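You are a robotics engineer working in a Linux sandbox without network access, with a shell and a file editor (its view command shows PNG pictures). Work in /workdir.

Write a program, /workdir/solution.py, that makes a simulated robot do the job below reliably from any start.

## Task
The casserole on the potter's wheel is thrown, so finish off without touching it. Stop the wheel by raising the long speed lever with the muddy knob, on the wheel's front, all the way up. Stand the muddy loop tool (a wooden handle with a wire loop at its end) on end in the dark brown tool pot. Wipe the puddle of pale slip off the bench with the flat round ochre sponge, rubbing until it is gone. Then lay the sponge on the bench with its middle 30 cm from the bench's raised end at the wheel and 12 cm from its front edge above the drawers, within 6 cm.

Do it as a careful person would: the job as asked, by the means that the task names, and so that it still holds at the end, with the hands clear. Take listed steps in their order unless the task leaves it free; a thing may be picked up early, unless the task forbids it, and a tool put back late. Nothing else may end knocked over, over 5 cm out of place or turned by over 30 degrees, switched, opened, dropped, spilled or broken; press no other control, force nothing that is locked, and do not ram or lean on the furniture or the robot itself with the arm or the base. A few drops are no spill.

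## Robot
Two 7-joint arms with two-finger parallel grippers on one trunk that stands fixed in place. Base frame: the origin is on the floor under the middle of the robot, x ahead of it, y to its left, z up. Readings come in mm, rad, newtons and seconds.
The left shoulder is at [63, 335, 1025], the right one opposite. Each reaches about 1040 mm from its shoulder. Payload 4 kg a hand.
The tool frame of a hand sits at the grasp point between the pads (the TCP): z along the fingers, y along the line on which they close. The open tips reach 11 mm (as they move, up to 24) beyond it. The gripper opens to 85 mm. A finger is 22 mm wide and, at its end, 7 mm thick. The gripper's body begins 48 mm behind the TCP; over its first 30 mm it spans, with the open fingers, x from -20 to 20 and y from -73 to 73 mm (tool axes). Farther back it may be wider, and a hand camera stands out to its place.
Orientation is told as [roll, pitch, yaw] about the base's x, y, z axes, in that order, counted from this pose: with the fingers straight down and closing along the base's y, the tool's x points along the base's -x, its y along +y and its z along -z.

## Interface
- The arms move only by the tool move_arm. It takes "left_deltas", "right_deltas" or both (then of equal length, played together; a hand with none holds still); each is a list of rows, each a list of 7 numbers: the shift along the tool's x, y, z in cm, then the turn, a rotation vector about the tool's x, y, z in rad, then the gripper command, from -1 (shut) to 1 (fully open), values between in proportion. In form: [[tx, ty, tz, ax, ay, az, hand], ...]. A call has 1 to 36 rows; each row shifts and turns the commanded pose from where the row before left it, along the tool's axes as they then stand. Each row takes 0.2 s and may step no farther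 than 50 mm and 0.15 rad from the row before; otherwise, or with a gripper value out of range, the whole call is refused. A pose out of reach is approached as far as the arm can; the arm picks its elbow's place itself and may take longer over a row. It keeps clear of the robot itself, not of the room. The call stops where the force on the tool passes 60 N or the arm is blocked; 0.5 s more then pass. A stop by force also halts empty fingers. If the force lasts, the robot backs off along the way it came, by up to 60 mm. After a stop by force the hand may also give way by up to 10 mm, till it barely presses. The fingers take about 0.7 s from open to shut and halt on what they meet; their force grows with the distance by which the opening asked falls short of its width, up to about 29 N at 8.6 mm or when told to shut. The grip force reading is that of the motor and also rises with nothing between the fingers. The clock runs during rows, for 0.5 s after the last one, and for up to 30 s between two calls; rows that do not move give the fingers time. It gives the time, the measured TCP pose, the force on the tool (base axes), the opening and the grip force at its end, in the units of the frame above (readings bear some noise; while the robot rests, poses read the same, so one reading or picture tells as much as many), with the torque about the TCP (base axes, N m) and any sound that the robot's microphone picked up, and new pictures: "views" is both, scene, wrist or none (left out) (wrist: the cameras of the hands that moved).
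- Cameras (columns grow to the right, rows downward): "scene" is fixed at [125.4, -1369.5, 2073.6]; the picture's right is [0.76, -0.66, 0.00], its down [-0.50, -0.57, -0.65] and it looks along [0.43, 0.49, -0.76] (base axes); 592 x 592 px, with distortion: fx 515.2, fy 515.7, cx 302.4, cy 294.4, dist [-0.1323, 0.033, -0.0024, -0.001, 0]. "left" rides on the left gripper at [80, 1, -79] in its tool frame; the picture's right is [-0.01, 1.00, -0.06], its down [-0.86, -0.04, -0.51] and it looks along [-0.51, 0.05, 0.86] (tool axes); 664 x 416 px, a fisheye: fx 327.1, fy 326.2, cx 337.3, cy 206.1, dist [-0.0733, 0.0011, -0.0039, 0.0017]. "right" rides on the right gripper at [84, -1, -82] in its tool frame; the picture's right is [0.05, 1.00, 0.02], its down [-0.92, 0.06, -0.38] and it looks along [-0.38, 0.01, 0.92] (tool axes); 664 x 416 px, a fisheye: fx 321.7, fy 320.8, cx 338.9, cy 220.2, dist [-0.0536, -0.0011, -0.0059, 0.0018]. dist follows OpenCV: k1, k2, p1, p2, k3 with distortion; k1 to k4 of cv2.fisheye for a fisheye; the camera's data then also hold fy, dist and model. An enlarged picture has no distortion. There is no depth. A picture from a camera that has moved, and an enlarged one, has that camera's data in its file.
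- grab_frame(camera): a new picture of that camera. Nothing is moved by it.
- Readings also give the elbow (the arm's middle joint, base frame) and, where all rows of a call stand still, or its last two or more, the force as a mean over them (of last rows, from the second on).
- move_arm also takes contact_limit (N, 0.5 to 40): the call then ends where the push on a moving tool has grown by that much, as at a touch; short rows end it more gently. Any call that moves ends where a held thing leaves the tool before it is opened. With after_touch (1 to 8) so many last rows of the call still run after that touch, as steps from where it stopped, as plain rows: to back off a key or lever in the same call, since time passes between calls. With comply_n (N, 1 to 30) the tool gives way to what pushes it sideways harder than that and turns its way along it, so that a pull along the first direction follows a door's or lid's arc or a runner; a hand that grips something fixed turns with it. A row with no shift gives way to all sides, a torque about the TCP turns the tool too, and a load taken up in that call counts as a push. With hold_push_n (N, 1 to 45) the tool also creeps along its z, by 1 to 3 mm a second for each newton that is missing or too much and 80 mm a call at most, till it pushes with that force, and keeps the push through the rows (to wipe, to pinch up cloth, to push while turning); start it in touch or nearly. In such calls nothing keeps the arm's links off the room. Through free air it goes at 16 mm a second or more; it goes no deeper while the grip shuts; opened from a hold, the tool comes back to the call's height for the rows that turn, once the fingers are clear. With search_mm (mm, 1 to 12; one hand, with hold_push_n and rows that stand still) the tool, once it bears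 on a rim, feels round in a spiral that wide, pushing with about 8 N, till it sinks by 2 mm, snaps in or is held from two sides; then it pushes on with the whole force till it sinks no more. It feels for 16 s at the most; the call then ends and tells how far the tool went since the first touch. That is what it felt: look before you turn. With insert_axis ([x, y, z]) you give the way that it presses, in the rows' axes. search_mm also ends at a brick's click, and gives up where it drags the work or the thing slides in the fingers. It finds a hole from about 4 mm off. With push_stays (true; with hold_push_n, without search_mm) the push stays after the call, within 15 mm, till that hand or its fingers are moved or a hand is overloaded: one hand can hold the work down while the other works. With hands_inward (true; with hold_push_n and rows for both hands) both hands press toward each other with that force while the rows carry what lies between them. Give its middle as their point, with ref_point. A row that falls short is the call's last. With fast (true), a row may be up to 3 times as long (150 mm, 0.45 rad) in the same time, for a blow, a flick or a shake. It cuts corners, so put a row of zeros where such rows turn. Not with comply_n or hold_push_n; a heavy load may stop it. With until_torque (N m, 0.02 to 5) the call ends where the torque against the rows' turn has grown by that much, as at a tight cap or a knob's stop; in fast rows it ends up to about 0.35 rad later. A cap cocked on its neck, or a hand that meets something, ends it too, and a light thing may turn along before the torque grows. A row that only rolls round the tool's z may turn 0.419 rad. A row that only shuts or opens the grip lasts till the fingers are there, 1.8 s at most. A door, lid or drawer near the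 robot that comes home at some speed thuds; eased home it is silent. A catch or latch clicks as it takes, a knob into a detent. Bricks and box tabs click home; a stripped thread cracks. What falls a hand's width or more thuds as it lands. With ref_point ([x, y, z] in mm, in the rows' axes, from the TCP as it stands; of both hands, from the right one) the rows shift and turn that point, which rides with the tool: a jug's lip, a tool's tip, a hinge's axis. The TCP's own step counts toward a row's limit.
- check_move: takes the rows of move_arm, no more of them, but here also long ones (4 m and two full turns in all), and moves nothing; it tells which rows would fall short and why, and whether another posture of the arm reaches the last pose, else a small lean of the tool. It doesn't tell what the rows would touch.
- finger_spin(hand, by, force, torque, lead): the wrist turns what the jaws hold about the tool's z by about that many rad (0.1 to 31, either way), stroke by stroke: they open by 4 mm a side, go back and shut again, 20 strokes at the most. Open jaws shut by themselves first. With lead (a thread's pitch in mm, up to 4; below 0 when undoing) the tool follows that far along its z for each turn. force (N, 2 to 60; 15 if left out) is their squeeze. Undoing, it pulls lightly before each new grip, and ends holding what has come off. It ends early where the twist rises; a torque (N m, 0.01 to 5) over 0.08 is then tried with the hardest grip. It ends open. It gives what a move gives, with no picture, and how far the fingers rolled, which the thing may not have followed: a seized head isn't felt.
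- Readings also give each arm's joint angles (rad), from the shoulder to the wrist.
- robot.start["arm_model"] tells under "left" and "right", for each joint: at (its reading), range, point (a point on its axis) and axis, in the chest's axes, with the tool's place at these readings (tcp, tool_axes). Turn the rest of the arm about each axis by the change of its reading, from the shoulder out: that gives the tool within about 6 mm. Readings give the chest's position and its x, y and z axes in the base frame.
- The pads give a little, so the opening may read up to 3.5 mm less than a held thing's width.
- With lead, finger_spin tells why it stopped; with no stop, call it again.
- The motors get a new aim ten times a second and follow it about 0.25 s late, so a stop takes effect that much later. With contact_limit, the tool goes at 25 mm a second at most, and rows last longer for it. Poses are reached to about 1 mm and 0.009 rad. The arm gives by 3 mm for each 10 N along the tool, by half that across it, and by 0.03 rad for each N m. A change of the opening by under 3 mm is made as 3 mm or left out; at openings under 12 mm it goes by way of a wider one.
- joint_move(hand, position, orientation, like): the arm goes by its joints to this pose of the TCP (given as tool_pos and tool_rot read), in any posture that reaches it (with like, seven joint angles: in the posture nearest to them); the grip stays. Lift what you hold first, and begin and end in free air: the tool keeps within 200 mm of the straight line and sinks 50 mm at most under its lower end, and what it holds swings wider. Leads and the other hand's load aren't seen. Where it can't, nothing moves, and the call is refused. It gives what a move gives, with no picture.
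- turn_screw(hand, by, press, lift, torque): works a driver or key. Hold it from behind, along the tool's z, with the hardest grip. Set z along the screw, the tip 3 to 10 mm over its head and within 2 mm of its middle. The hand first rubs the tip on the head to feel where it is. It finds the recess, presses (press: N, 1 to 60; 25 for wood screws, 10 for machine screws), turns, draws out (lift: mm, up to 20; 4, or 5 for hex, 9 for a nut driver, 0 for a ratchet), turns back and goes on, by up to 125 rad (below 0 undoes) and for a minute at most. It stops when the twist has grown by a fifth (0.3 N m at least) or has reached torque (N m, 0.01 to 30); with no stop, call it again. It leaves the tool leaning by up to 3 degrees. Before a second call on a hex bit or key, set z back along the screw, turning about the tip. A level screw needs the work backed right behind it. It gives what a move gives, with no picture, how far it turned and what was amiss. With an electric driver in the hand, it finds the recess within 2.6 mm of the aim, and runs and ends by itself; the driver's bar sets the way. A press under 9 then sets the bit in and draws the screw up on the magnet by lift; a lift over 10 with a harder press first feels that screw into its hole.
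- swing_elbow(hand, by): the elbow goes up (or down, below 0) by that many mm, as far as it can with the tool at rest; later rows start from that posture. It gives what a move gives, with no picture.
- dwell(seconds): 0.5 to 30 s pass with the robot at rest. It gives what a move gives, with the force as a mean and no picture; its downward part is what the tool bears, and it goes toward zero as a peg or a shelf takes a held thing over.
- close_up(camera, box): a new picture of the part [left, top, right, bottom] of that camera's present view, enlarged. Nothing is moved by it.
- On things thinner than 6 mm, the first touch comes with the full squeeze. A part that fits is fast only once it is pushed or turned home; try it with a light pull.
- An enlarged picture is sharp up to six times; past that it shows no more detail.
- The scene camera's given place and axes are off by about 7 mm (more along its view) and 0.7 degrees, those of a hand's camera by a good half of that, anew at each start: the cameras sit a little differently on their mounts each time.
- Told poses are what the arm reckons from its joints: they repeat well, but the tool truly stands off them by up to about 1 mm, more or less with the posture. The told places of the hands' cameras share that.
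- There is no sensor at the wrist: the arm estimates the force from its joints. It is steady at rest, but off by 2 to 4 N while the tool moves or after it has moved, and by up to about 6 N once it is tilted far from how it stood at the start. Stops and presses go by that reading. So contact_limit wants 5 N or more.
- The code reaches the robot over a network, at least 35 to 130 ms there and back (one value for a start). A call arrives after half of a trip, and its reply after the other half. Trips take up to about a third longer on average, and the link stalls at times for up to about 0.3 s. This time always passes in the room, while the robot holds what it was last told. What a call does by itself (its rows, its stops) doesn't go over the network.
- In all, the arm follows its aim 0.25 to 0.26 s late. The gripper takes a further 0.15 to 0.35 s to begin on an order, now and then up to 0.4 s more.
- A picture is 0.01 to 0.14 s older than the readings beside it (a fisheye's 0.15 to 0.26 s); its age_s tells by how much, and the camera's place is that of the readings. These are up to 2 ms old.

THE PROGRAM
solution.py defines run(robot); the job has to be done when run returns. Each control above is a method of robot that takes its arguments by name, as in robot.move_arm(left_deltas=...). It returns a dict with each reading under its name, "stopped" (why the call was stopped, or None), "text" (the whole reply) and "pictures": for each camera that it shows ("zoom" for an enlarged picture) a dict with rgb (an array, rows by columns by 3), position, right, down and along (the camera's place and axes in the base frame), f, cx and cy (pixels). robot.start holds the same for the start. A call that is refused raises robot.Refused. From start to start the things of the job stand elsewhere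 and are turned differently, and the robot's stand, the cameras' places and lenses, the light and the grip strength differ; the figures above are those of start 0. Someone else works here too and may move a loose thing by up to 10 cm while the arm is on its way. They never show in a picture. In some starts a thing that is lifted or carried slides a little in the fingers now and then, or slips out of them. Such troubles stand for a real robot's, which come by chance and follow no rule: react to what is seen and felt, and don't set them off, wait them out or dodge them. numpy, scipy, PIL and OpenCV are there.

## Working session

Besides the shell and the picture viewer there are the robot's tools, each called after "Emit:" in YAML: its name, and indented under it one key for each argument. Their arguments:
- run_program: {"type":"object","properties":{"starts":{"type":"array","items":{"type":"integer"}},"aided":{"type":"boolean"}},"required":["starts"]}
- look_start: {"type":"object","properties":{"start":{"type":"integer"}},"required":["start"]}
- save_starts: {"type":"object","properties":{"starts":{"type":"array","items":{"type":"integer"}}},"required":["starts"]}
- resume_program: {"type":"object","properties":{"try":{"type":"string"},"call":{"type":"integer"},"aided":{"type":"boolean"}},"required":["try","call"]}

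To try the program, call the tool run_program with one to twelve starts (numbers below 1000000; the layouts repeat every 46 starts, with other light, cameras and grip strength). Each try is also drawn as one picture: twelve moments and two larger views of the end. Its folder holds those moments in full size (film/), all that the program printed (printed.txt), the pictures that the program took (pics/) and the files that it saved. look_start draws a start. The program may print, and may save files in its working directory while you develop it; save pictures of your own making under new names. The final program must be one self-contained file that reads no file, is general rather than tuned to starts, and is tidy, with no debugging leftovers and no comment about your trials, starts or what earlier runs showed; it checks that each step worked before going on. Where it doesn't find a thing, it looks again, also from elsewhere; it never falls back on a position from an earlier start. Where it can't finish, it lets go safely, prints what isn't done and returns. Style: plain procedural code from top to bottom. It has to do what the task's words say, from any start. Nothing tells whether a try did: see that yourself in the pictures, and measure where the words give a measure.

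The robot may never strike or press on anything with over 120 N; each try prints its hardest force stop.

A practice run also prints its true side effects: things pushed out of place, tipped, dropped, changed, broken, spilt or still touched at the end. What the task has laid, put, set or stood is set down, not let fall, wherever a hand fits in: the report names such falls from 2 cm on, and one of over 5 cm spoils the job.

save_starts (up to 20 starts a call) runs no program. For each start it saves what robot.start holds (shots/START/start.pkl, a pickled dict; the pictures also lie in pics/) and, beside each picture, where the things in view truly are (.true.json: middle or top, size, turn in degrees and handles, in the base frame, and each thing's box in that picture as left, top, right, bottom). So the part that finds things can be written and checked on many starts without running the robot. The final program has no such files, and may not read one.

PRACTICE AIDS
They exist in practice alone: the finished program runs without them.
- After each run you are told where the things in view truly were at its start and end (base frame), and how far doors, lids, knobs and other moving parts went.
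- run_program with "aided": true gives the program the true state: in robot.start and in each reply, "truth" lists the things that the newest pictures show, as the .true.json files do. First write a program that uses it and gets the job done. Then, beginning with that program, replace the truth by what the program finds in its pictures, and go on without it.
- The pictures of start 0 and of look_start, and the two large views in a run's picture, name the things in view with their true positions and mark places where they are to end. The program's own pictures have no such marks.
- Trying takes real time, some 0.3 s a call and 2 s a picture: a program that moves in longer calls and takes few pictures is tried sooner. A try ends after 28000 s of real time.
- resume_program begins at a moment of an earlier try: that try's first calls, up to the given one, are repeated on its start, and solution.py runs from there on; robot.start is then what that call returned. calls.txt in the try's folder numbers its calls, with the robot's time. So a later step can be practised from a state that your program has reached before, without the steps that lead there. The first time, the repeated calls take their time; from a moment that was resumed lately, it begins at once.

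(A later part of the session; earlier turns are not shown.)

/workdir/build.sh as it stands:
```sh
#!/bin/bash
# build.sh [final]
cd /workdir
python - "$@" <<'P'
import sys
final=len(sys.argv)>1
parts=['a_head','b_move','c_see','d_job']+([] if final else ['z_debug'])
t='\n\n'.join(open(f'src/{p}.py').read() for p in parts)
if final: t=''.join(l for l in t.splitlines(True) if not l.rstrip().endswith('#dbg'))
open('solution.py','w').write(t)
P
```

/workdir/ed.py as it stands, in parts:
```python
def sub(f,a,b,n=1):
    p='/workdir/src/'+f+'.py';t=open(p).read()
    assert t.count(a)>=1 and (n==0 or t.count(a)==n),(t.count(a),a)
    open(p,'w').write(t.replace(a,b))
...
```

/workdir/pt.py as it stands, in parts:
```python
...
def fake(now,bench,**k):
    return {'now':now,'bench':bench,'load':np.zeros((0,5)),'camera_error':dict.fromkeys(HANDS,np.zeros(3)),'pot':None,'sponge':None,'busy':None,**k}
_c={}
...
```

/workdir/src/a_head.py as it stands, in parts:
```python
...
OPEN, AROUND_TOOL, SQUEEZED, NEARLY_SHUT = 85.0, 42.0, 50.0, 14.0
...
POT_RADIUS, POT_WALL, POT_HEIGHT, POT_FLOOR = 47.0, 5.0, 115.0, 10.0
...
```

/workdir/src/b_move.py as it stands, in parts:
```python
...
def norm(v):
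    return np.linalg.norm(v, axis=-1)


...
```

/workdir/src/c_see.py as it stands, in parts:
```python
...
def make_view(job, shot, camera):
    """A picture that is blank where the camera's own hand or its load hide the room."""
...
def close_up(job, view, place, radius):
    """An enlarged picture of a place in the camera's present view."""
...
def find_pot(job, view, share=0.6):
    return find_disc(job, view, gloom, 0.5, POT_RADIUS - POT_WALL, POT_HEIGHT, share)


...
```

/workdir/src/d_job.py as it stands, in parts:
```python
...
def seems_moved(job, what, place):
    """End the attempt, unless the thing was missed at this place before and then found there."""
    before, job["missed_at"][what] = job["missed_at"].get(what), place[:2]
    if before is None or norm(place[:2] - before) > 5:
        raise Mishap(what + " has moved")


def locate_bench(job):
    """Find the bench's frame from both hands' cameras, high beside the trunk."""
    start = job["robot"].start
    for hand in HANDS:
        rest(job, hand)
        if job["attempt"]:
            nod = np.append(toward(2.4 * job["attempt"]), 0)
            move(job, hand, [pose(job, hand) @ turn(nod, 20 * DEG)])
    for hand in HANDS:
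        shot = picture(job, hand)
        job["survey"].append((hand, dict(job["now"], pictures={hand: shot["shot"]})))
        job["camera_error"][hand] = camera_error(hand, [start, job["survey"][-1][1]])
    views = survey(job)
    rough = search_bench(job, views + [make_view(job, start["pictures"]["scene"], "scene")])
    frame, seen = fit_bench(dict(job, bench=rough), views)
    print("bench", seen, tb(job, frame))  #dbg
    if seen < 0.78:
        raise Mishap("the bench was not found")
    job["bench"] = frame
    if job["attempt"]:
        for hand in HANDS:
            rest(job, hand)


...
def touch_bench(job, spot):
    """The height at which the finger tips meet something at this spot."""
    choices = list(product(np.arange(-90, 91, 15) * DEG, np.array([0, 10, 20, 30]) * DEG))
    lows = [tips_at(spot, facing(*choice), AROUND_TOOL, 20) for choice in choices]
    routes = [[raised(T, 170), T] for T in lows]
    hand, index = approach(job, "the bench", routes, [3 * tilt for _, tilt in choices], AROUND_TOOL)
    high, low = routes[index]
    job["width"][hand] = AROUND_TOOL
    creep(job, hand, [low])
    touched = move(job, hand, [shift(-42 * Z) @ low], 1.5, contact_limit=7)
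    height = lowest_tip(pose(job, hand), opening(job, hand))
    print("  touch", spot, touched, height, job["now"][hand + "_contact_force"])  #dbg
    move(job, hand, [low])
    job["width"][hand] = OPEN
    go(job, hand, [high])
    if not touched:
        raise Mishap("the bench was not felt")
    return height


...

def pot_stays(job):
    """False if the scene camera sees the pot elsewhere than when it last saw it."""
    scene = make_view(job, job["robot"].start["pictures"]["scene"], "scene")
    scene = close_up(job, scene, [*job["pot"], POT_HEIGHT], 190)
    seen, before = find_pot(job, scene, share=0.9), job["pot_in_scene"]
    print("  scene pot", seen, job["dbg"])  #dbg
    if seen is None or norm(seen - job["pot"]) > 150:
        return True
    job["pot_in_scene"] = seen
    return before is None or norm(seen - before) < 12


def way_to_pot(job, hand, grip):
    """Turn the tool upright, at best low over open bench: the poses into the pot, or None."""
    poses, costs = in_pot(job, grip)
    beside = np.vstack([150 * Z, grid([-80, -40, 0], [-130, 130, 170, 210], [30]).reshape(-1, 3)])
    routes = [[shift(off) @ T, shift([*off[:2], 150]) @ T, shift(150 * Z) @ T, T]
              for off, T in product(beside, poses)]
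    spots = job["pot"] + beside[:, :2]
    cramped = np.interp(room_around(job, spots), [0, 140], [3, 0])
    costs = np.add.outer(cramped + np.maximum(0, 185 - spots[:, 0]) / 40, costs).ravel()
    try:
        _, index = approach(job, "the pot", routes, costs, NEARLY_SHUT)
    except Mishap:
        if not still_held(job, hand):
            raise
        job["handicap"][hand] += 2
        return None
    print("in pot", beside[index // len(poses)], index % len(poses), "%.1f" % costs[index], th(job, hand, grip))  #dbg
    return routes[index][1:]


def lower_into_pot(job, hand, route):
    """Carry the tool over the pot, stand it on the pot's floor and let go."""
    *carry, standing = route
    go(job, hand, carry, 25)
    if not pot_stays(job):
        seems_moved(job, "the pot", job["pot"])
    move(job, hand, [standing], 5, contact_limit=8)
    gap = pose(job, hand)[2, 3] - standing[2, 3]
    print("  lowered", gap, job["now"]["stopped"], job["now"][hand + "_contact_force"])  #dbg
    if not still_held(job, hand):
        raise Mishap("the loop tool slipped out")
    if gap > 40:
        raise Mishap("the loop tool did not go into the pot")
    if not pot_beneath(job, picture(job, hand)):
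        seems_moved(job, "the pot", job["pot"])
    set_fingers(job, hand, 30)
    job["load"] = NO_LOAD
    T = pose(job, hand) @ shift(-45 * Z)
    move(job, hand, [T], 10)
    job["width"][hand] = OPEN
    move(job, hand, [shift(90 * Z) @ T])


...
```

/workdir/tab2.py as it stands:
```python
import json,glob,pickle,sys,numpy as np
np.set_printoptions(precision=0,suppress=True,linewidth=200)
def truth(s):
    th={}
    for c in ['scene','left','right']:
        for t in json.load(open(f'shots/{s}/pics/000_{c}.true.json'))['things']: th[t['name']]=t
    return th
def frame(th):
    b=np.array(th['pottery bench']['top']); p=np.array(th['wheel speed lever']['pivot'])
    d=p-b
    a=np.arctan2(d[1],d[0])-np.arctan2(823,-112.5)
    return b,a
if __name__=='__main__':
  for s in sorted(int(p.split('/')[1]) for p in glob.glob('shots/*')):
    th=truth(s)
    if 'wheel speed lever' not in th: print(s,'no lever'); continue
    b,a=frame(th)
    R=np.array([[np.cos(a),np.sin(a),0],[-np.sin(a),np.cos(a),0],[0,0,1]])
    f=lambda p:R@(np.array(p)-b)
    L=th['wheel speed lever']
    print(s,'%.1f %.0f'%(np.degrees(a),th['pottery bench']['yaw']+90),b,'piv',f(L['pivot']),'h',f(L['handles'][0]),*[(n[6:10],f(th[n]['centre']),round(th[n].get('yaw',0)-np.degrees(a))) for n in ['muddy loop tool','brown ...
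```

View /workdir/my/a.png

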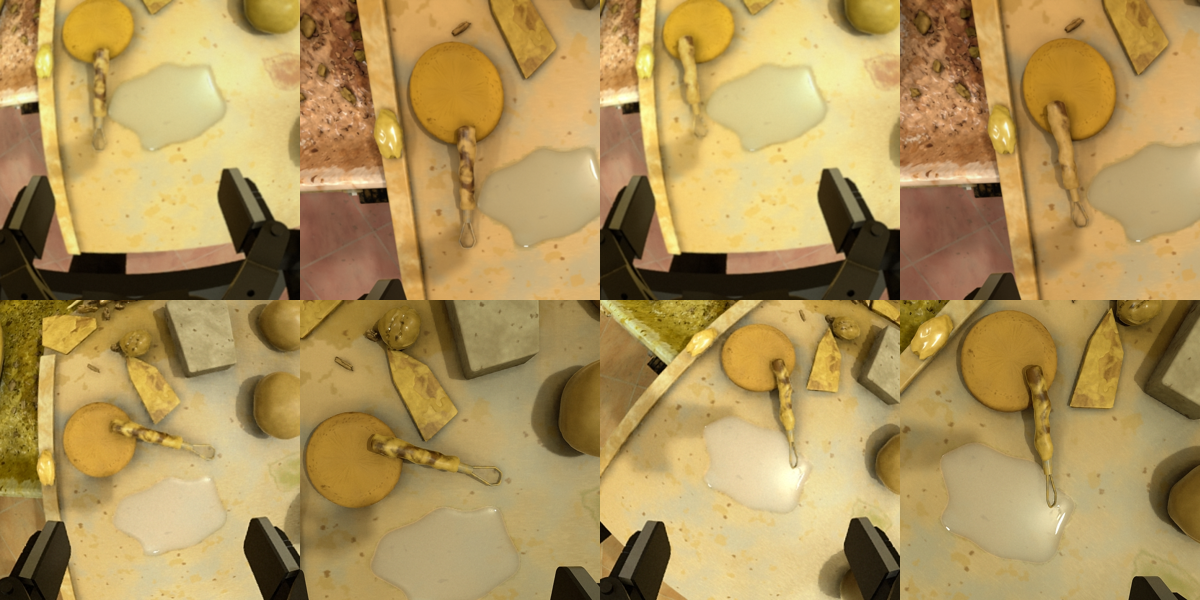

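```bash
cd /workdir && python - <<'E'
from ed import *
t=open('src/d_job.py').read()
i=t.index('def pot_stays'); j=t.index('def way_to_pot')
open('src/d_job.py','w').write(t[:i]+t[j:])
sub('d_job','def locate_bench(job)','''def watch_pot(job):
    """End the attempt if the scene camera sees the pot elsewhere than when it last saw it."""
    scene = make_view(job, job["robot"].start["pictures"]["scene"], "scene")
    scene = close_up(job, scene, [*job["pot"], POT_HEIGHT], 190)
    seen, before = find_pot(job, scene, share=0.9), job["pot_in_scene"]
    print("  scene pot", seen, job["dbg"])  #dbg
    if seen is not None and norm(seen - job["pot"]) < 150:
        job["pot_in_scene"] = seen
        if before is not None and norm(seen - before) > 12:
            seems_moved(job, "the pot", job["pot"])


def locate_bench(job)''')
sub('d_job','''    if not pot_stays(job):
        seems_moved(job, "the pot", job["pot"])
''','''    watch_pot(job)
''',2)
sub('d_job','    pot_stays(job)\n','    watch_pot(job)\n')
sub('d_job','''    job["width"][hand] = AROUND_TOOL
    for height in (55, 22, -0.5):''','''    watch_pot(job)
    job["width"][hand] = AROUND_TOOL
    for height in (55, 22, -0.5):''')
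E
sed -i "s/'sponge':None,'busy'/'sponge':None,'attempt':1,'busy'/" pt.py; python t8.py 041_start50 041_start78
```

```text
50 225 slant 42 0.27 cand [237. -85.] [ -8 -29] 35 -44 10 | [-48 -46] 32 0 19 | cand [ 189. -325.] nozoom [ 94 250] -130 -203 6 | [ 91 250] -126 -189 3 | False
50 229 slant 12 0.32 cand [243. -79.] [ 5 -4] -168 17 4 | [ 0 -3] 5 46 13 | True
50 233 slant 45 0.29 cand [249. -76.] [ -5 -16] -150 -16 11 | [-50 -43] 30 0 14 | False
50 416 slant 39 0.24 False
50 420 slant 4 0.27 cand [ 252. -109.] [ 1 -1] 1 45 29 | [ 3 -1] 2 49 12 | True
50 425 slant 42 0.22 False
78 164 slant 33 0.18 False
78 167 slant 5 0.43 cand [ 282. -139.] [-2  1] -1 85 43 | [-1  1] 0 90 41 | True
78 231 slant 38 0.24 cand [ 246. -109.] [-8 -4] -171 27 17 | [-9 -5] -168 20 27 | False
78 235 slant 6 0.27 cand [ 267. -118.] [ 31 -20] -89 -182 24 | [ 39 -25] -75 -161 15 | False
78 239 slant 46 0.29 cand [252. -97.] [ -6 -13] -172 46 3 | [  3 -11] 15 23 16 | False
```

View /workdir/my/a.png

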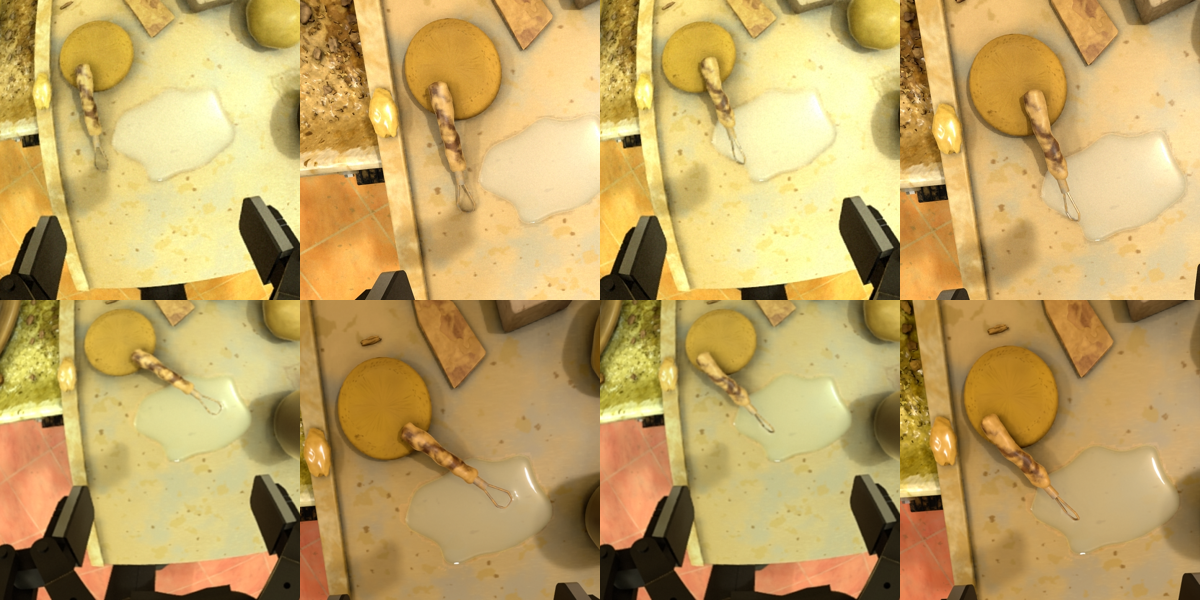

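```bash
cd /workdir && python mock.py 32 45 58 && ./build.sh final && cp solution.py my/final_v3.py && wc -l solution.py && awk 'length>100{print FILENAME": "FNR}' solution.py; grep -n "dbg\|open(\|pickle\|truth\|pot_stays\|without_pot" solution.py; python -m pyflakes solution.py 2>/dev/null; python - <<'E'
import re,ast
t=open('/workdir/solution.py').read(); m=ast.parse(t)
names=[n.name for n in m.body if isinstance(n,ast.FunctionDef)]+[x.id for n in m.body if isinstance(n,ast.Assign) for tt in n.targets for x in ast.walk(tt) if isinstance(x,ast.Name)]
print('unused',[n for n in names if len(re.findall(r'\b'+n+r'\b',t))<2])
E
grep -n "#" solution.py | grep -v "# ---"; for s in 64193 167016 116061 129143 137937 64243 164288 5840 58356 31706 3475 183347; do ls -d runs/*_start$s 2>/dev/null; done
```

```text
32 DONE
45 DONE loop 7.2 pot 4.2
58 DONE 1x the loop tool had to be laid down for a better grip; loop 7.5
1514 solution.py
unused []
30:# Sizes of the things.
39:# The build of the work place: it tells where to look and what to keep clear of.
45:    [[0, -2000, -800], [900, 0, 0]],           # bench
46:    [[-40, -2000, -800], [0, -80, -90]],       # drawer handles
47:    [[0, -26, 0], [450, 0, 7]],                # raised end
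48:    [[272, -26, 0], [318, 0, 20]],             # clay on the raised end
49:    [[256, 0, -110], [700, 475, -28]],         # splash tray
50:    [[272, 0, -800], [700, 465, -100]],        # wheel housing
51:    [[320, 100, -100], [620, 400, 165]],       # casserole
52:    [[330, -2000, 0], [900, -268, 95]],        # low things at the back of the bench
55:    [[510, -2000, 0], [900, 70, 270]],         # tall things at the wall
58:SWEEP = [(130, -280, 0), (260, -130, 0), (220, -420, 10),      # x, y and slant (degrees) of
59:         (90, -130, 10), (250, -160, 30), (110, -300, 35),     # looks that cover the bench
62:# The robot's own body, in the base frame.
64:    [[-100, -100, 0], [100, 100, 700]],        # column
65:    [[-200, -445, 690], [175, 445, 745]],      # plate
66:    [[-125, -35, 745], [-55, 35, 1450]],       # neck
67:    [[-150, -100, 1450], [0, 100, 1700]],      # head
68:    [[15, -375, 745], [105, -285, 1070]],      # feet of the arms
684:    marks += [([0, y, 0], -X) for y in range(30, 170, 20)]      # the edges end at the corner
855:        surplus = of_handle - np.correlate(0.8 * (lined != 0), handle)      # of the part in sight
1198:    move(job, hand, [pose(job, hand) @ shift(-34 * X)], 10)     # straight off, not to drag it
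1469:    job["sponge"] = None      # from here on it is not something to keep clear of
```

Emit:
run_program:
  starts: [64193,167016,116061,129143,137937,64243,164288,5840,58356,31706,3475,183347]

```text
start 64193: the program ran to its end; ended at 346 s after 161 calls; force stops 0; side effects: none; picture: runs/042_start64193/film.png
truly, at the start (base frame, mm): wheel speed lever middle [645.0, -7.0, 539.0], turned to 20.0 degrees (shut 0.0, open 30.0); muddy loop tool middle [471.0, -488.0, 720.0], turned -132.0 degrees; brown tool pot middle [619.0, -597.0, 770.0], turned -49.0 degrees; muddy round sponge middle [726.0, -272.0, 724.0]; pottery bench top [769.0, -869.0, 712.0], turned -88.0 degrees; wet clay dab middle [690.0, -203.0, 725.0]; middle-sized clay ball middle [778.0, -497.0, 743.0]
truly, at the end (base frame, mm): wheel speed lever middle [646.0, -13.0, 553.0], turned to 0.0 degrees (shut 0.0, open 30.0); muddy loop tool middle [626.0, -579.0, 783.0], turned -116.0 degrees; brown tool pot middle [619.0, -597.0, 770.0], turned -49.0 degrees; muddy round sponge middle [524.0, -494.0, 724.0]; pottery bench top [769.0, -869.0, 712.0], turned -88.0 degrees
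truly, parts that move: wheel speed lever turns from 0 (shut) to 30 (open) degrees: 20 at the start, -0 to 20 on the way, 0 at the end; wheel head turns from 0 (shut) to 360 (open) degrees: 36383.7 at the start, 36383.7 to 44653.4 on the way, 44653.4 at the end; wheel power switch turns from 0 (shut) to 24 (open) degrees: 24 at the start, 24 to 24 on the way, 24 at the end; wheel reverse switch turns from 0 (shut) to 24 (open) degrees: -0 at the start, -0 to -0 on the way, -0 at the end; calliper leg turns from 0 (shut) to 70 (open) degrees: 0 at the start, 0 to 0 on the way, 0 at the end; top bench drawer slides from 0 (shut) to 360 (open) mm: 0 at the start, 0 to 0 on the way, 0 at the end; middle bench drawer slides from 0 (shut) to 360 (open) mm: 0 at the start, 0 to 0 on the way, 0 at the end; banding wheel top turns from 0 (shut) to 360 (open) degrees: -0 at the start, -0 to -0 on the way, -0 at the end
The attempt failed: the loop tool has moved
The attempt failed: stopped in row 13 (right hand): the held thing left the tool; the commanded pose is now the measured one
Done.

start 167016: the program ran to its end; ended at 275 s after 133 calls; force stops 0; side effects: none; picture: runs/042_start167016/film.png
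truly, at the start (base frame, mm): wheel speed lever middle [491.0, 41.0, 549.0], turned to 20.0 degrees (shut 0.0, open 30.0); muddy loop tool middle [276.0, -427.0, 730.0], turned -149.0 degrees; brown tool pot middle [470.0, -486.0, 780.0], turned -138.0 degrees; muddy round sponge middle [560.0, -226.0, 734.0]; pottery bench top [579.0, -824.0, 722.0], turned -90.0 degrees; middle-sized clay ball middle [604.0, -454.0, 753.0]; wet clay dab middle [528.0, -155.0, 735.0]; wet clay casserole middle [705.0, 105.0, 770.0]; plaster block middle [691.0, -373.0, 739.0], turned -42.0 degrees; pointed wooden rib middle [620.0, -290.0, 725.0], turned -90.0 degrees; small clay ball middle [721.0, -480.0, 750.0]; small clay lump middle [676.0, -270.0, 736.0]; dry clay scrap middle [674.0, -245.0, 728.0], turned -117.0 degrees; square wooden rib middle [704.0, -180.0, 725.0], turned -90.0 degrees; dry clay crumb middle [558.0, 33.0, 650.0], turned -70.0 degrees; muddy throwing bat middle [705.0, 105.0, 690.0], turned -128.0 degrees
truly, at the end (base frame, mm): wheel speed lever middle [491.0, 36.0, 563.0], turned to 0.0 degrees (shut 0.0, open 30.0); muddy loop tool middle [336.0, -431.0, 730.0], turned -160.0 degrees; brown tool pot middle [470.0, -486.0, 780.0], turned -138.0 degrees; muddy round sponge middle [351.0, -445.0, 744.0]; pottery bench top [579.0, -824.0, 722.0], turned -90.0 degrees
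truly, parts that move: wheel speed lever turns from 0 (shut) to 30 (open) degrees: 20 at the start, -0 to 20 on the way, 0 at the end; banding wheel top turns from 0 (shut) to 360 (open) degrees: -0 at the start, -0 to -0 on the way, -0 at the end; wheel head turns from 0 (shut) to 360 (open) degrees: 35135.2 at the start, 35135.2 to 42908.5 on the way, 42908.5 at the end; wheel power switch turns from 0 (shut) to 24 (open) degrees: 24 at the start, 24 to 24 on the way, 24 at the end; calliper leg turns from 0 (shut) to 70 (open) degrees: 0 at the start, 0 to 0 on the way, 0 at the end; top bench drawer slides from 0 (shut) to 360 (open) mm: 0 at the start, 0 to 0 on the way, 0 at the end; middle bench drawer slides from 0 (shut) to 360 (open) mm: 0 at the start, 0 to 0 on the way, 0 at the end
The attempt failed: the loop tool has moved
The attempt failed: stopped in row 2 (right hand): the held thing left the tool; the commanded pose is now the measured one
Done.

start 116061: the program ran to its end; ended at 255 s after 118 calls; force stops 0; side effects: none; picture: runs/042_start116061/film.png
truly, at the start (base frame, mm): wheel speed lever middle [639.0, 116.0, 536.0], turned to 20.0 degrees (shut 0.0, open 30.0); muddy loop tool middle [425.0, -337.0, 716.0], turned 55.0 degrees; brown tool pot middle [557.0, -479.0, 766.0], turned 59.0 degrees; muddy round sponge middle [682.0, -156.0, 720.0]; pottery bench top [641.0, -754.0, 709.0], turned -96.0 degrees; middle-sized clay ball middle [702.0, -387.0, 740.0]; wet clay dab middle [656.0, -83.0, 721.0]; pointed wooden rib middle [735.0, -226.0, 712.0], turned -96.0 degrees
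truly, at the end (base frame, mm): wheel speed lever middle [639.0, 111.0, 550.0], turned to 0.0 degrees (shut 0.0, open 30.0); muddy loop tool middle [559.0, -501.0, 780.0], turned 104.0 degrees; brown tool pot middle [557.0, -479.0, 766.0], turned 59.0 degrees; muddy round sponge middle [452.0, -350.0, 720.0]; pottery bench top [641.0, -754.0, 709.0], turned -96.0 degrees
truly, parts that move: wheel speed lever turns from 0 (shut) to 30 (open) degrees: 20 at the start, -0 to 20 on the way, 0 at the end; wheel head turns from 0 (shut) to 360 (open) degrees: 28232.2 at the start, 28232.2 to 35850.9 on the way, 35850.9 at the end; wheel power switch turns from 0 (shut) to 24 (open) degrees: 24 at the start, 24 to 24 on the way, 24 at the end; wheel reverse switch turns from 0 (shut) to 24 (open) degrees: -0 at the start, -0 to -0 on the way, -0 at the end; calliper leg turns from 0 (shut) to 70 (open) degrees: 0 at the start, 0 to 0 on the way, 0 at the end; banding wheel top turns from 0 (shut) to 360 (open) degrees: -0 at the start, -0 to -0 on the way, -0 at the end
Done.

start 129143: the program ran to its end; ended at 261 s after 117 calls; force stops 0; side effects: none; picture: runs/042_start129143/film.png
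truly, at the start (base frame, mm): wheel speed lever middle [611.0, 138.0, 543.0], turned to 20.0 degrees (shut 0.0, open 30.0); muddy loop tool middle [493.0, -323.0, 723.0], turned 0.0 degrees; brown tool pot middle [607.0, -469.0, 773.0], turned 4.0 degrees; muddy round sponge middle [699.0, -124.0, 727.0]; pottery bench top [758.0, -719.0, 716.0], turned -86.0 degrees
truly, at the end (base frame, mm): wheel speed lever middle [612.0, 133.0, 557.0], turned to 0.0 degrees (shut 0.0, open 30.0); muddy loop tool middle [607.0, -453.0, 785.0], turned -86.0 degrees; brown tool pot middle [607.0, -469.0, 773.0], turned 4.0 degrees; muddy round sponge middle [509.0, -355.0, 727.0]; pottery bench top [758.0, -719.0, 716.0], turned -86.0 degrees
truly, parts that move: wheel speed lever turns from 0 (shut) to 30 (open) degrees: 20 at the start, -0 to 20 on the way, 0 at the end; wheel head turns from 0 (shut) to 360 (open) degrees: 27518.5 at the start, 27518.5 to 35662.7 on the way, 35662.7 at the end; wheel power switch turns from 0 (shut) to 24 (open) degrees: 24 at the start, 24 to 24 on the way, 24 at the end; wheel reverse switch turns from 0 (shut) to 24 (open) degrees: -0 at the start, -0 to -0 on the way, -0 at the end; calliper leg turns from 0 (shut) to 70 (open) degrees: 0 at the start, 0 to 0 on the way, 0 at the end; top bench drawer slides from 0 (shut) to 360 (open) mm: 0 at the start, 0 to 0 on the way, 0 at the end; middle bench drawer slides from 0 (shut) to 360 (open) mm: 0 at the start, 0 to 0 on the way, 0 at the end; banding wheel top turns from 0 (shut) to 360 (open) degrees: -0 at the start, -0 to -0 on the way, -0 at the end
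Done.

start 137937: the program ran to its end; ended at 242 s after 117 calls; force stops 0; side effects: none; picture: runs/042_start137937/film.png
truly, at the start (base frame, mm): wheel speed lever middle [563.0, 166.0, 550.0], turned to 20.0 degrees (shut 0.0, open 30.0); muddy loop tool middle [331.0, -270.0, 730.0], turned 159.0 degrees; brown tool pot middle [478.0, -387.0, 780.0], turned -146.0 degrees; muddy round sponge middle [614.0, -105.0, 734.0]; pottery bench top [592.0, -703.0, 722.0], turned -94.0 degrees; middle-sized clay ball middle [642.0, -336.0, 753.0]; wet clay dab middle [587.0, -33.0, 735.0]
truly, at the end (base frame, mm): wheel speed lever middle [563.0, 160.0, 563.0], turned to 0.0 degrees (shut 0.0, open 30.0); muddy loop tool middle [489.0, -406.0, 793.0], turned 119.0 degrees; brown tool pot middle [479.0, -388.0, 780.0], turned -147.0 degrees; muddy round sponge middle [394.0, -308.0, 734.0]; pottery bench top [592.0, -703.0, 722.0], turned -94.0 degrees
truly, parts that move: wheel speed lever turns from 0 (shut) to 30 (open) degrees: 20 at the start, -0 to 20 on the way, 0 at the end; wheel head turns from 0 (shut) to 360 (open) degrees: 22428.4 at the start, 22428.4 to 30545 on the way, 30545 at the end; wheel power switch turns from 0 (shut) to 24 (open) degrees: 24 at the start, 24 to 24 on the way, 24 at the end; wheel reverse switch turns from 0 (shut) to 24 (open) degrees: -0 at the start, -0 to -0 on the way, -0 at the end; calliper leg turns from 0 (shut) to 70 (open) degrees: 0 at the start, 0 to 0 on the way, 0 at the end; banding wheel top turns from 0 (shut) to 360 (open) degrees: -0 at the start, -0 to -0 on the way, -0 at the end; top bench drawer slides from 0 (shut) to 360 (open) mm: 0 at the start, 0 to 0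 on the way, 0 at the end; middle bench drawer slides from 0 (shut) to 360 (open) mm: 0 at the start, 0 to 0 on the way, 0 at the end
Done.

start 64243: the program ran to its end; ended at 242 s after 115 calls; force stops 0; side effects: none; picture: runs/042_start64243/film.png
truly, at the start (base frame, mm): wheel speed lever middle [463.0, 787.0, 548.0], turned to 20.0 degrees (shut 0.0, open 30.0); muddy loop tool middle [625.0, 319.0, 728.0], turned 123.0 degrees; brown tool pot middle [834.0, 287.0, 779.0], turned -75.0 degrees; muddy round sponge middle [686.0, 625.0, 733.0]; pottery bench top [1079.0, 173.0, 721.0], turned -51.0 degrees
truly, at the end (base frame, mm): wheel speed lever middle [466.0, 783.0, 562.0], turned to 0.0 degrees (shut 0.0, open 30.0); muddy loop tool middle [851.0, 293.0, 791.0], turned -157.0 degrees; brown tool pot middle [834.0, 287.0, 779.0], turned -75.0 degrees; muddy round sponge middle [661.0, 323.0, 732.0]; pottery bench top [1079.0, 173.0, 721.0], turned -51.0 degrees
truly, parts that move: wheel speed lever turns from 0 (shut) to 30 (open) degrees: 20 at the start, -0 to 20 on the way, 0 at the end; wheel head turns from 0 (shut) to 360 (open) degrees: 31234.2 at the start, 31234.2 to 39025 on the way, 39025 at the end; wheel power switch turns from 0 (shut) to 24 (open) degrees: 24 at the start, 24 to 24 on the way, 24 at the end; wheel reverse switch turns from 0 (shut) to 24 (open) degrees: -0 at the start, -0 to -0 on the way, -0 at the end; calliper leg turns from 0 (shut) to 70 (open) degrees: 0 at the start, 0 to 0 on the way, 0 at the end; top bench drawer slides from 0 (shut) to 360 (open) mm: 0 at the start, 0 to 0 on the way, 0 at the end; middle bench drawer slides from 0 (shut) to 360 (open) mm: 0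 at the start, 0 to 0 on the way, 0 at the end; banding wheel top turns from 0 (shut) to 360 (open) degrees: -0 at the start, -0 to -0 on the way, -0 at the end
Done.

start 164288: the program ran to its end; ended at 403 s after 221 calls; force stops 0; side effects: none; picture: runs/042_start164288/film.png
truly, at the start (base frame, mm): wheel speed lever middle [822.0, 236.0, 542.0], turned to 20.0 degrees (shut 0.0, open 30.0); muddy loop tool middle [559.0, -206.0, 722.0], turned -85.0 degrees; brown tool pot middle [749.0, -280.0, 772.0], turned 9.0 degrees; muddy round sponge middle [867.0, -36.0, 726.0]; pottery bench top [832.0, -634.0, 714.0], turned -95.0 degrees
truly, at the end (base frame, mm): wheel speed lever middle [822.0, 231.0, 556.0], turned to 0.0 degrees (shut 0.0, open 30.0); muddy loop tool middle [763.0, -268.0, 784.0], turned -132.0 degrees; brown tool pot middle [749.0, -280.0, 772.0], turned 9.0 degrees; muddy round sponge middle [637.0, -233.0, 726.0]; pottery bench top [832.0, -634.0, 714.0], turned -95.0 degrees
truly, parts that move: wheel speed lever turns from 0 (shut) to 30 (open) degrees: 20 at the start, -0 to 20 on the way, 0 at the end; wheel head turns from 0 (shut) to 360 (open) degrees: 24181.9 at the start, 24181.9 to 32311.7 on the way, 32311.7 at the end; wheel power switch turns from 0 (shut) to 24 (open) degrees: 24 at the start, 24 to 24 on the way, 24 at the end; wheel reverse switch turns from 0 (shut) to 24 (open) degrees: -0 at the start, -0 to -0 on the way, -0 at the end; calliper leg turns from 0 (shut) to 70 (open) degrees: 0 at the start, 0 to 0 on the way, 0 at the end; top bench drawer slides from 0 (shut) to 360 (open) mm: 0 at the start, 0 to 0 on the way, 0 at the end; banding wheel top turns from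 0 (shut) to 360 (open) degrees: -0 at the start, -0 to -0 on the way, -0 at the end
The attempt failed: stopped in row 4 (right hand): the held thing left the tool; the commanded pose is now the measured one
The attempt failed: stopped in row 7 (right hand): the held thing left the tool; the commanded pose is now the measured one
The attempt failed: the loop tool had to be laid down for a better grip
Done.

start 5840: the program ran to its end; ended at 262 s after 119 calls; force stops 0; side effects: none; picture: runs/042_start5840/film.png
truly, at the start (base frame, mm): wheel speed lever middle [605.0, 109.0, 551.0], turned to 20.0 degrees (shut 0.0, open 30.0); muddy loop tool middle [438.0, -338.0, 732.0], turned -10.0 degrees; brown tool pot middle [517.0, -447.0, 782.0], turned -5.0 degrees; muddy round sponge middle [661.0, -162.0, 736.0]; pottery bench top [650.0, -760.0, 724.0], turned -93.0 degrees; middle-sized clay ball middle [693.0, -391.0, 755.0]; pointed wooden rib middle [718.0, -229.0, 727.0], turned -93.0 degrees; plaster block middle [773.0, -286.0, 741.0], turned -93.0 degrees; wet clay dab middle [632.0, -90.0, 737.0]; small clay lump middle [775.0, -212.0, 738.0]; small clay ball middle [809.0, -423.0, 752.0]
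truly, at the end (base frame, mm): wheel speed lever middle [605.0, 103.0, 565.0], turned to 0.0 degrees (shut 0.0, open 30.0); muddy loop tool middle [518.0, -431.0, 794.0], turned -90.0 degrees; brown tool pot middle [517.0, -447.0, 782.0], turned -5.0 degrees; muddy round sponge middle [443.0, -362.0, 736.0]; pottery bench top [650.0, -760.0, 724.0], turned -93.0 degrees
truly, parts that move: wheel speed lever turns from 0 (shut) to 30 (open) degrees: 20 at the start, -0 to 20 on the way, 0 at the end; wheel head turns from 0 (shut) to 360 (open) degrees: 32838.8 at the start, 32838.8 to 40528.4 on the way, 40528.4 at the end; wheel power switch turns from 0 (shut) to 24 (open) degrees: 24 at the start, 24 to 24 on the way, 24 at the end; wheel reverse switch turns from 0 (shut) to 24 (open) degrees: -0 at the start, -0 to -0 on the way, -0 at the end; calliper leg turns from 0 (shut) to 70 (open) degrees: 0 at the start, 0 to 0 on the way, 0 at the end; top bench drawer slides from 0 (shut) to 360 (open) mm: 0 at the start, 0 to 0 on the way, 0 at the end; middle bench drawer slides from 0 (shut) to 360 (open) mm: 0 at the start, 0 to 0 on the way, 0 at the end; banding wheel top turns from 0 (shut) to 360 (open) degrees: -0 at the start, -0 to -0 on the way, -0 at the end
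Done.

start 58356: the program ran to its end; ended at 247 s after 117 calls; force stops 0; side effects: none; picture: runs/042_start58356/film.png
truly, at the start (base frame, mm): wheel speed lever middle [568.0, 169.0, 548.0], turned to 20.0 degrees (shut 0.0, open 30.0); muddy loop tool middle [406.0, -349.0, 728.0], turned -133.0 degrees; brown tool pot middle [617.0, -401.0, 779.0], turned 53.0 degrees; muddy round sponge middle [654.0, -93.0, 733.0]; pottery bench top [711.0, -689.0, 721.0], turned -87.0 degrees; wet clay dab middle [617.0, -25.0, 734.0]
truly, at the end (base frame, mm): wheel speed lever middle [568.0, 164.0, 562.0], turned to 0.0 degrees (shut 0.0, open 30.0); muddy loop tool middle [619.0, -381.0, 791.0], turned -91.0 degrees; brown tool pot middle [617.0, -401.0, 779.0], turned 53.0 degrees; muddy round sponge middle [460.0, -323.0, 732.0]; pottery bench top [711.0, -689.0, 721.0], turned -87.0 degrees
truly, parts that move: wheel speed lever turns from 0 (shut) to 30 (open) degrees: 20 at the start, -0 to 20 on the way, 0 at the end; wheel head turns from 0 (shut) to 360 (open) degrees: 22852 at the start, 22852 to 30875.8 on the way, 30875.8 at the end; wheel power switch turns from 0 (shut) to 24 (open) degrees: 24 at the start, 24 to 24 on the way, 24 at the end; wheel reverse switch turns from 0 (shut) to 24 (open) degrees: -0 at the start, -0 to -0 on the way, -0 at the end; calliper leg turns from 0 (shut) to 70 (open) degrees: 0 at the start, 0 to 0 on the way, 0 at the end; top bench drawer slides from 0 (shut) to 360 (open) mm: 0 at the start, 0 to 0 on the way, 0 at the end; banding wheel top turns from 0 (shut) to 360 (open) degrees: -0 at the start, -0 to -0 on the way, -0 at the end
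Done.

start 31706: the program ran to its end; ended at 279 s after 121 calls; force stops 0; side effects: none; picture: runs/042_start31706/film.png
truly, at the start (base frame, mm): wheel speed lever middle [699.0, 275.0, 534.0], turned to 20.0 degrees (shut 0.0, open 30.0); muddy loop tool middle [469.0, -260.0, 714.0], turned -10.0 degrees; brown tool pot middle [672.0, -298.0, 764.0], turned -90.0 degrees; muddy round sponge middle [755.0, 4.0, 718.0]; pottery bench top [742.0, -594.0, 707.0], turned -93.0 degrees; wet clay dab middle [726.0, 76.0, 720.0]
truly, at the end (base frame, mm): wheel speed lever middle [699.0, 269.0, 548.0], turned to 0.0 degrees (shut 0.0, open 30.0); muddy loop tool middle [669.0, -278.0, 777.0], turned -88.0 degrees; brown tool pot middle [672.0, -298.0, 764.0], turned -90.0 degrees; muddy round sponge middle [536.0, -199.0, 718.0]; pottery bench top [742.0, -594.0, 707.0], turned -93.0 degrees
truly, parts that move: wheel speed lever turns from 0 (shut) to 30 (open) degrees: 20 at the start, -0 to 20 on the way, 0 at the end; wheel head turns from 0 (shut) to 360 (open) degrees: 23773.2 at the start, 23773.2 to 32812.5 on the way, 32812.5 at the end; wheel power switch turns from 0 (shut) to 24 (open) degrees: 24 at the start, 24 to 24 on the way, 24 at the end; wheel reverse switch turns from 0 (shut) to 24 (open) degrees: -0 at the start, -0 to -0 on the way, -0 at the end; calliper leg turns from 0 (shut) to 70 (open) degrees: 0 at the start, 0 to 0 on the way, 0 at the end; top bench drawer slides from 0 (shut) to 360 (open) mm: 0 at the start, 0 to 0 on the way, 0 at the end; banding wheel top turns from 0 (shut) to 360 (open) degrees: -0 at the start, -0 to -0 on the way, -0 at the end; middle bench drawer slides from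 0 (shut) to 360 (open) mm: 0 at the start, 0 to 0 on the way, 0 at the end
Done.

start 3475: the program ran to its end; ended at 278 s after 126 calls; force stops 0; side effects: none; picture: runs/042_start3475/film.png
truly, at the start (base frame, mm): wheel speed lever middle [570.0, 161.0, 534.0], turned to 20.0 degrees (shut 0.0, open 30.0); muddy loop tool middle [406.0, -362.0, 714.0], turned -106.0 degrees; brown tool pot middle [560.0, -400.0, 764.0], turned -38.0 degrees; muddy round sponge middle [647.0, -104.0, 718.0]; pottery bench top [682.0, -702.0, 707.0], turned -89.0 degrees; middle-sized clay ball middle [696.0, -331.0, 738.0]; wet clay dab middle [612.0, -35.0, 719.0]; pointed wooden rib middle [709.0, -167.0, 710.0], turned -89.0 degrees; plaster block middle [768.0, -220.0, 724.0], turned -89.0 degrees
truly, at the end (base frame, mm): wheel speed lever middle [570.0, 155.0, 548.0], turned to -0.0 degrees (shut 0.0, open 30.0); muddy loop tool middle [554.0, -382.0, 776.0], turned -63.0 degrees; brown tool pot middle [560.0, -400.0, 764.0], turned -38.0 degrees; muddy round sponge middle [444.0, -323.0, 718.0]; pottery bench top [682.0, -702.0, 707.0], turned -89.0 degrees
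truly, parts that move: wheel speed lever turns from 0 (shut) to 30 (open) degrees: 20 at the start, -0 to 20 on the way, -0 at the end; wheel head turns from 0 (shut) to 360 (open) degrees: 24241.5 at the start, 24241.5 to 32922.3 on the way, 32922.3 at the end; wheel power switch turns from 0 (shut) to 24 (open) degrees: 24 at the start, 24 to 24 on the way, 24 at the end; wheel reverse switch turns from 0 (shut) to 24 (open) degrees: -0 at the start, -0 to -0 on the way, -0 at the end; calliper leg turns from 0 (shut) to 70 (open) degrees: 0 at the start, 0 to 0 on the way, 0 at the end; banding wheel top turns from 0 (shut) to 360 (open) degrees: -0 at the start, -0 to -0 on the way, -0 at the end; kitchen scale tare button slides from 0 (shut) to 2 (open) mm: -0 at the start, -0 to -0 on the way, -0 at the end
Done.

start 183347: the program ran to its end; ended at 264 s after 121 calls; force stops 0; side effects: none; picture: runs/042_start183347/film.png
truly, at the start (base frame, mm): wheel speed lever middle [687.0, 9.0, 549.0], turned to 20.0 degrees (shut 0.0, open 30.0); muddy loop tool middle [473.0, -480.0, 729.0], turned 37.0 degrees; brown tool pot middle [641.0, -542.0, 780.0], turned -94.0 degrees; muddy round sponge middle [746.0, -261.0, 734.0]; pottery bench top [740.0, -859.0, 722.0], turned -93.0 degrees
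truly, at the end (base frame, mm): wheel speed lever middle [687.0, 4.0, 563.0], turned to 0.0 degrees (shut 0.0, open 30.0); muddy loop tool middle [653.0, -557.0, 792.0], turned 142.0 degrees; brown tool pot middle [641.0, -542.0, 780.0], turned -94.0 degrees; muddy round sponge middle [529.0, -469.0, 733.0]; pottery bench top [740.0, -859.0, 722.0], turned -93.0 degrees
truly, parts that move: wheel speed lever turns from 0 (shut) to 30 (open) degrees: 20 at the start, -0 to 20 on the way, 0 at the end; wheel head turns from 0 (shut) to 360 (open) degrees: 33604.4 at the start, 33604.4 to 41782.7 on the way, 41782.7 at the end; wheel power switch turns from 0 (shut) to 24 (open) degrees: 24 at the start, 24 to 24 on the way, 24 at the end; wheel reverse switch turns from 0 (shut) to 24 (open) degrees: -0 at the start, -0 to -0 on the way, -0 at the end; calliper leg turns from 0 (shut) to 70 (open) degrees: 0 at the start, 0 to 0 on the way, 0 at the end; top bench drawer slides from 0 (shut) to 360 (open) mm: 0 at the start, 0 to 0 on the way, 0 at the end; banding wheel top turns from 0 (shut) to 360 (open) degrees: -0 at the start, -0 to -0 on the way, -0 at the end; middle bench drawer slides from 0 (shut) to 360 (open) mm: 0 at the start, 0 to 0 on the way, 0 at the end
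Done.
```

```bash
cd /workdir && ls runs | tail -14 && ls runs/042_start167016 runs/042_start167016/pics | head -120 && cat runs/042_start167016/printed.txt | head -50
```

```text
041_start78
041_start87
042_start116061
042_start129143
042_start137937
042_start164288
042_start167016
042_start183347
042_start31706
042_start3475
042_start58356
042_start5840
042_start64193
042_start64243
runs/042_start167016:
calls.txt
film
film.png
pics
printed.txt
solution.py

runs/042_start167016/pics:
000_left.json
000_left.png
000_right.json
000_right.png
000_scene.json
000_scene.png
006_left.json
006_left.png
008_right.json
008_right.png
013_left.json
013_left.png
017_left.json
017_left.png
025_left.json
025_left.png
033_right.json
033_right.png
034_zoom.json
034_zoom.png
053_right.json
053_right.png
054_zoom.json
054_zoom.png
057_right.json
057_right.png
061_right.json
061_right.png
062_zoom.json
062_zoom.png
065_right.json
065_right.png
066_zoom.json
066_zoom.png
067_zoom.json
067_zoom.png
070_zoom.json
070_zoom.png
073_right.json
073_right.png
079_right.json
079_right.png
080_zoom.json
080_zoom.png
084_right.json
084_right.png
087_right.json
087_right.png
088_zoom.json
088_zoom.png
090_zoom.json
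090_zoom.png
092_zoom.json
092_zoom.png
096_right.json
096_right.png
099_right.json
099_right.png
102_right.json
102_right.png
113_right.json
113_right.png
116_right.json
116_right.png
120_right.json
120_right.png
125_right.json
125_right.png
143_right.json
143_right.png
144_zoom.json
144_zoom.png
154_right.json
154_right.png
157_right.json
157_right.png
158_zoom.json
158_zoom.png
The attempt failed: the loop tool has moved
The attempt failed: stopped in row 2 (right hand): the held thing left the tool; the commanded pose is now the measured one
Done.
```

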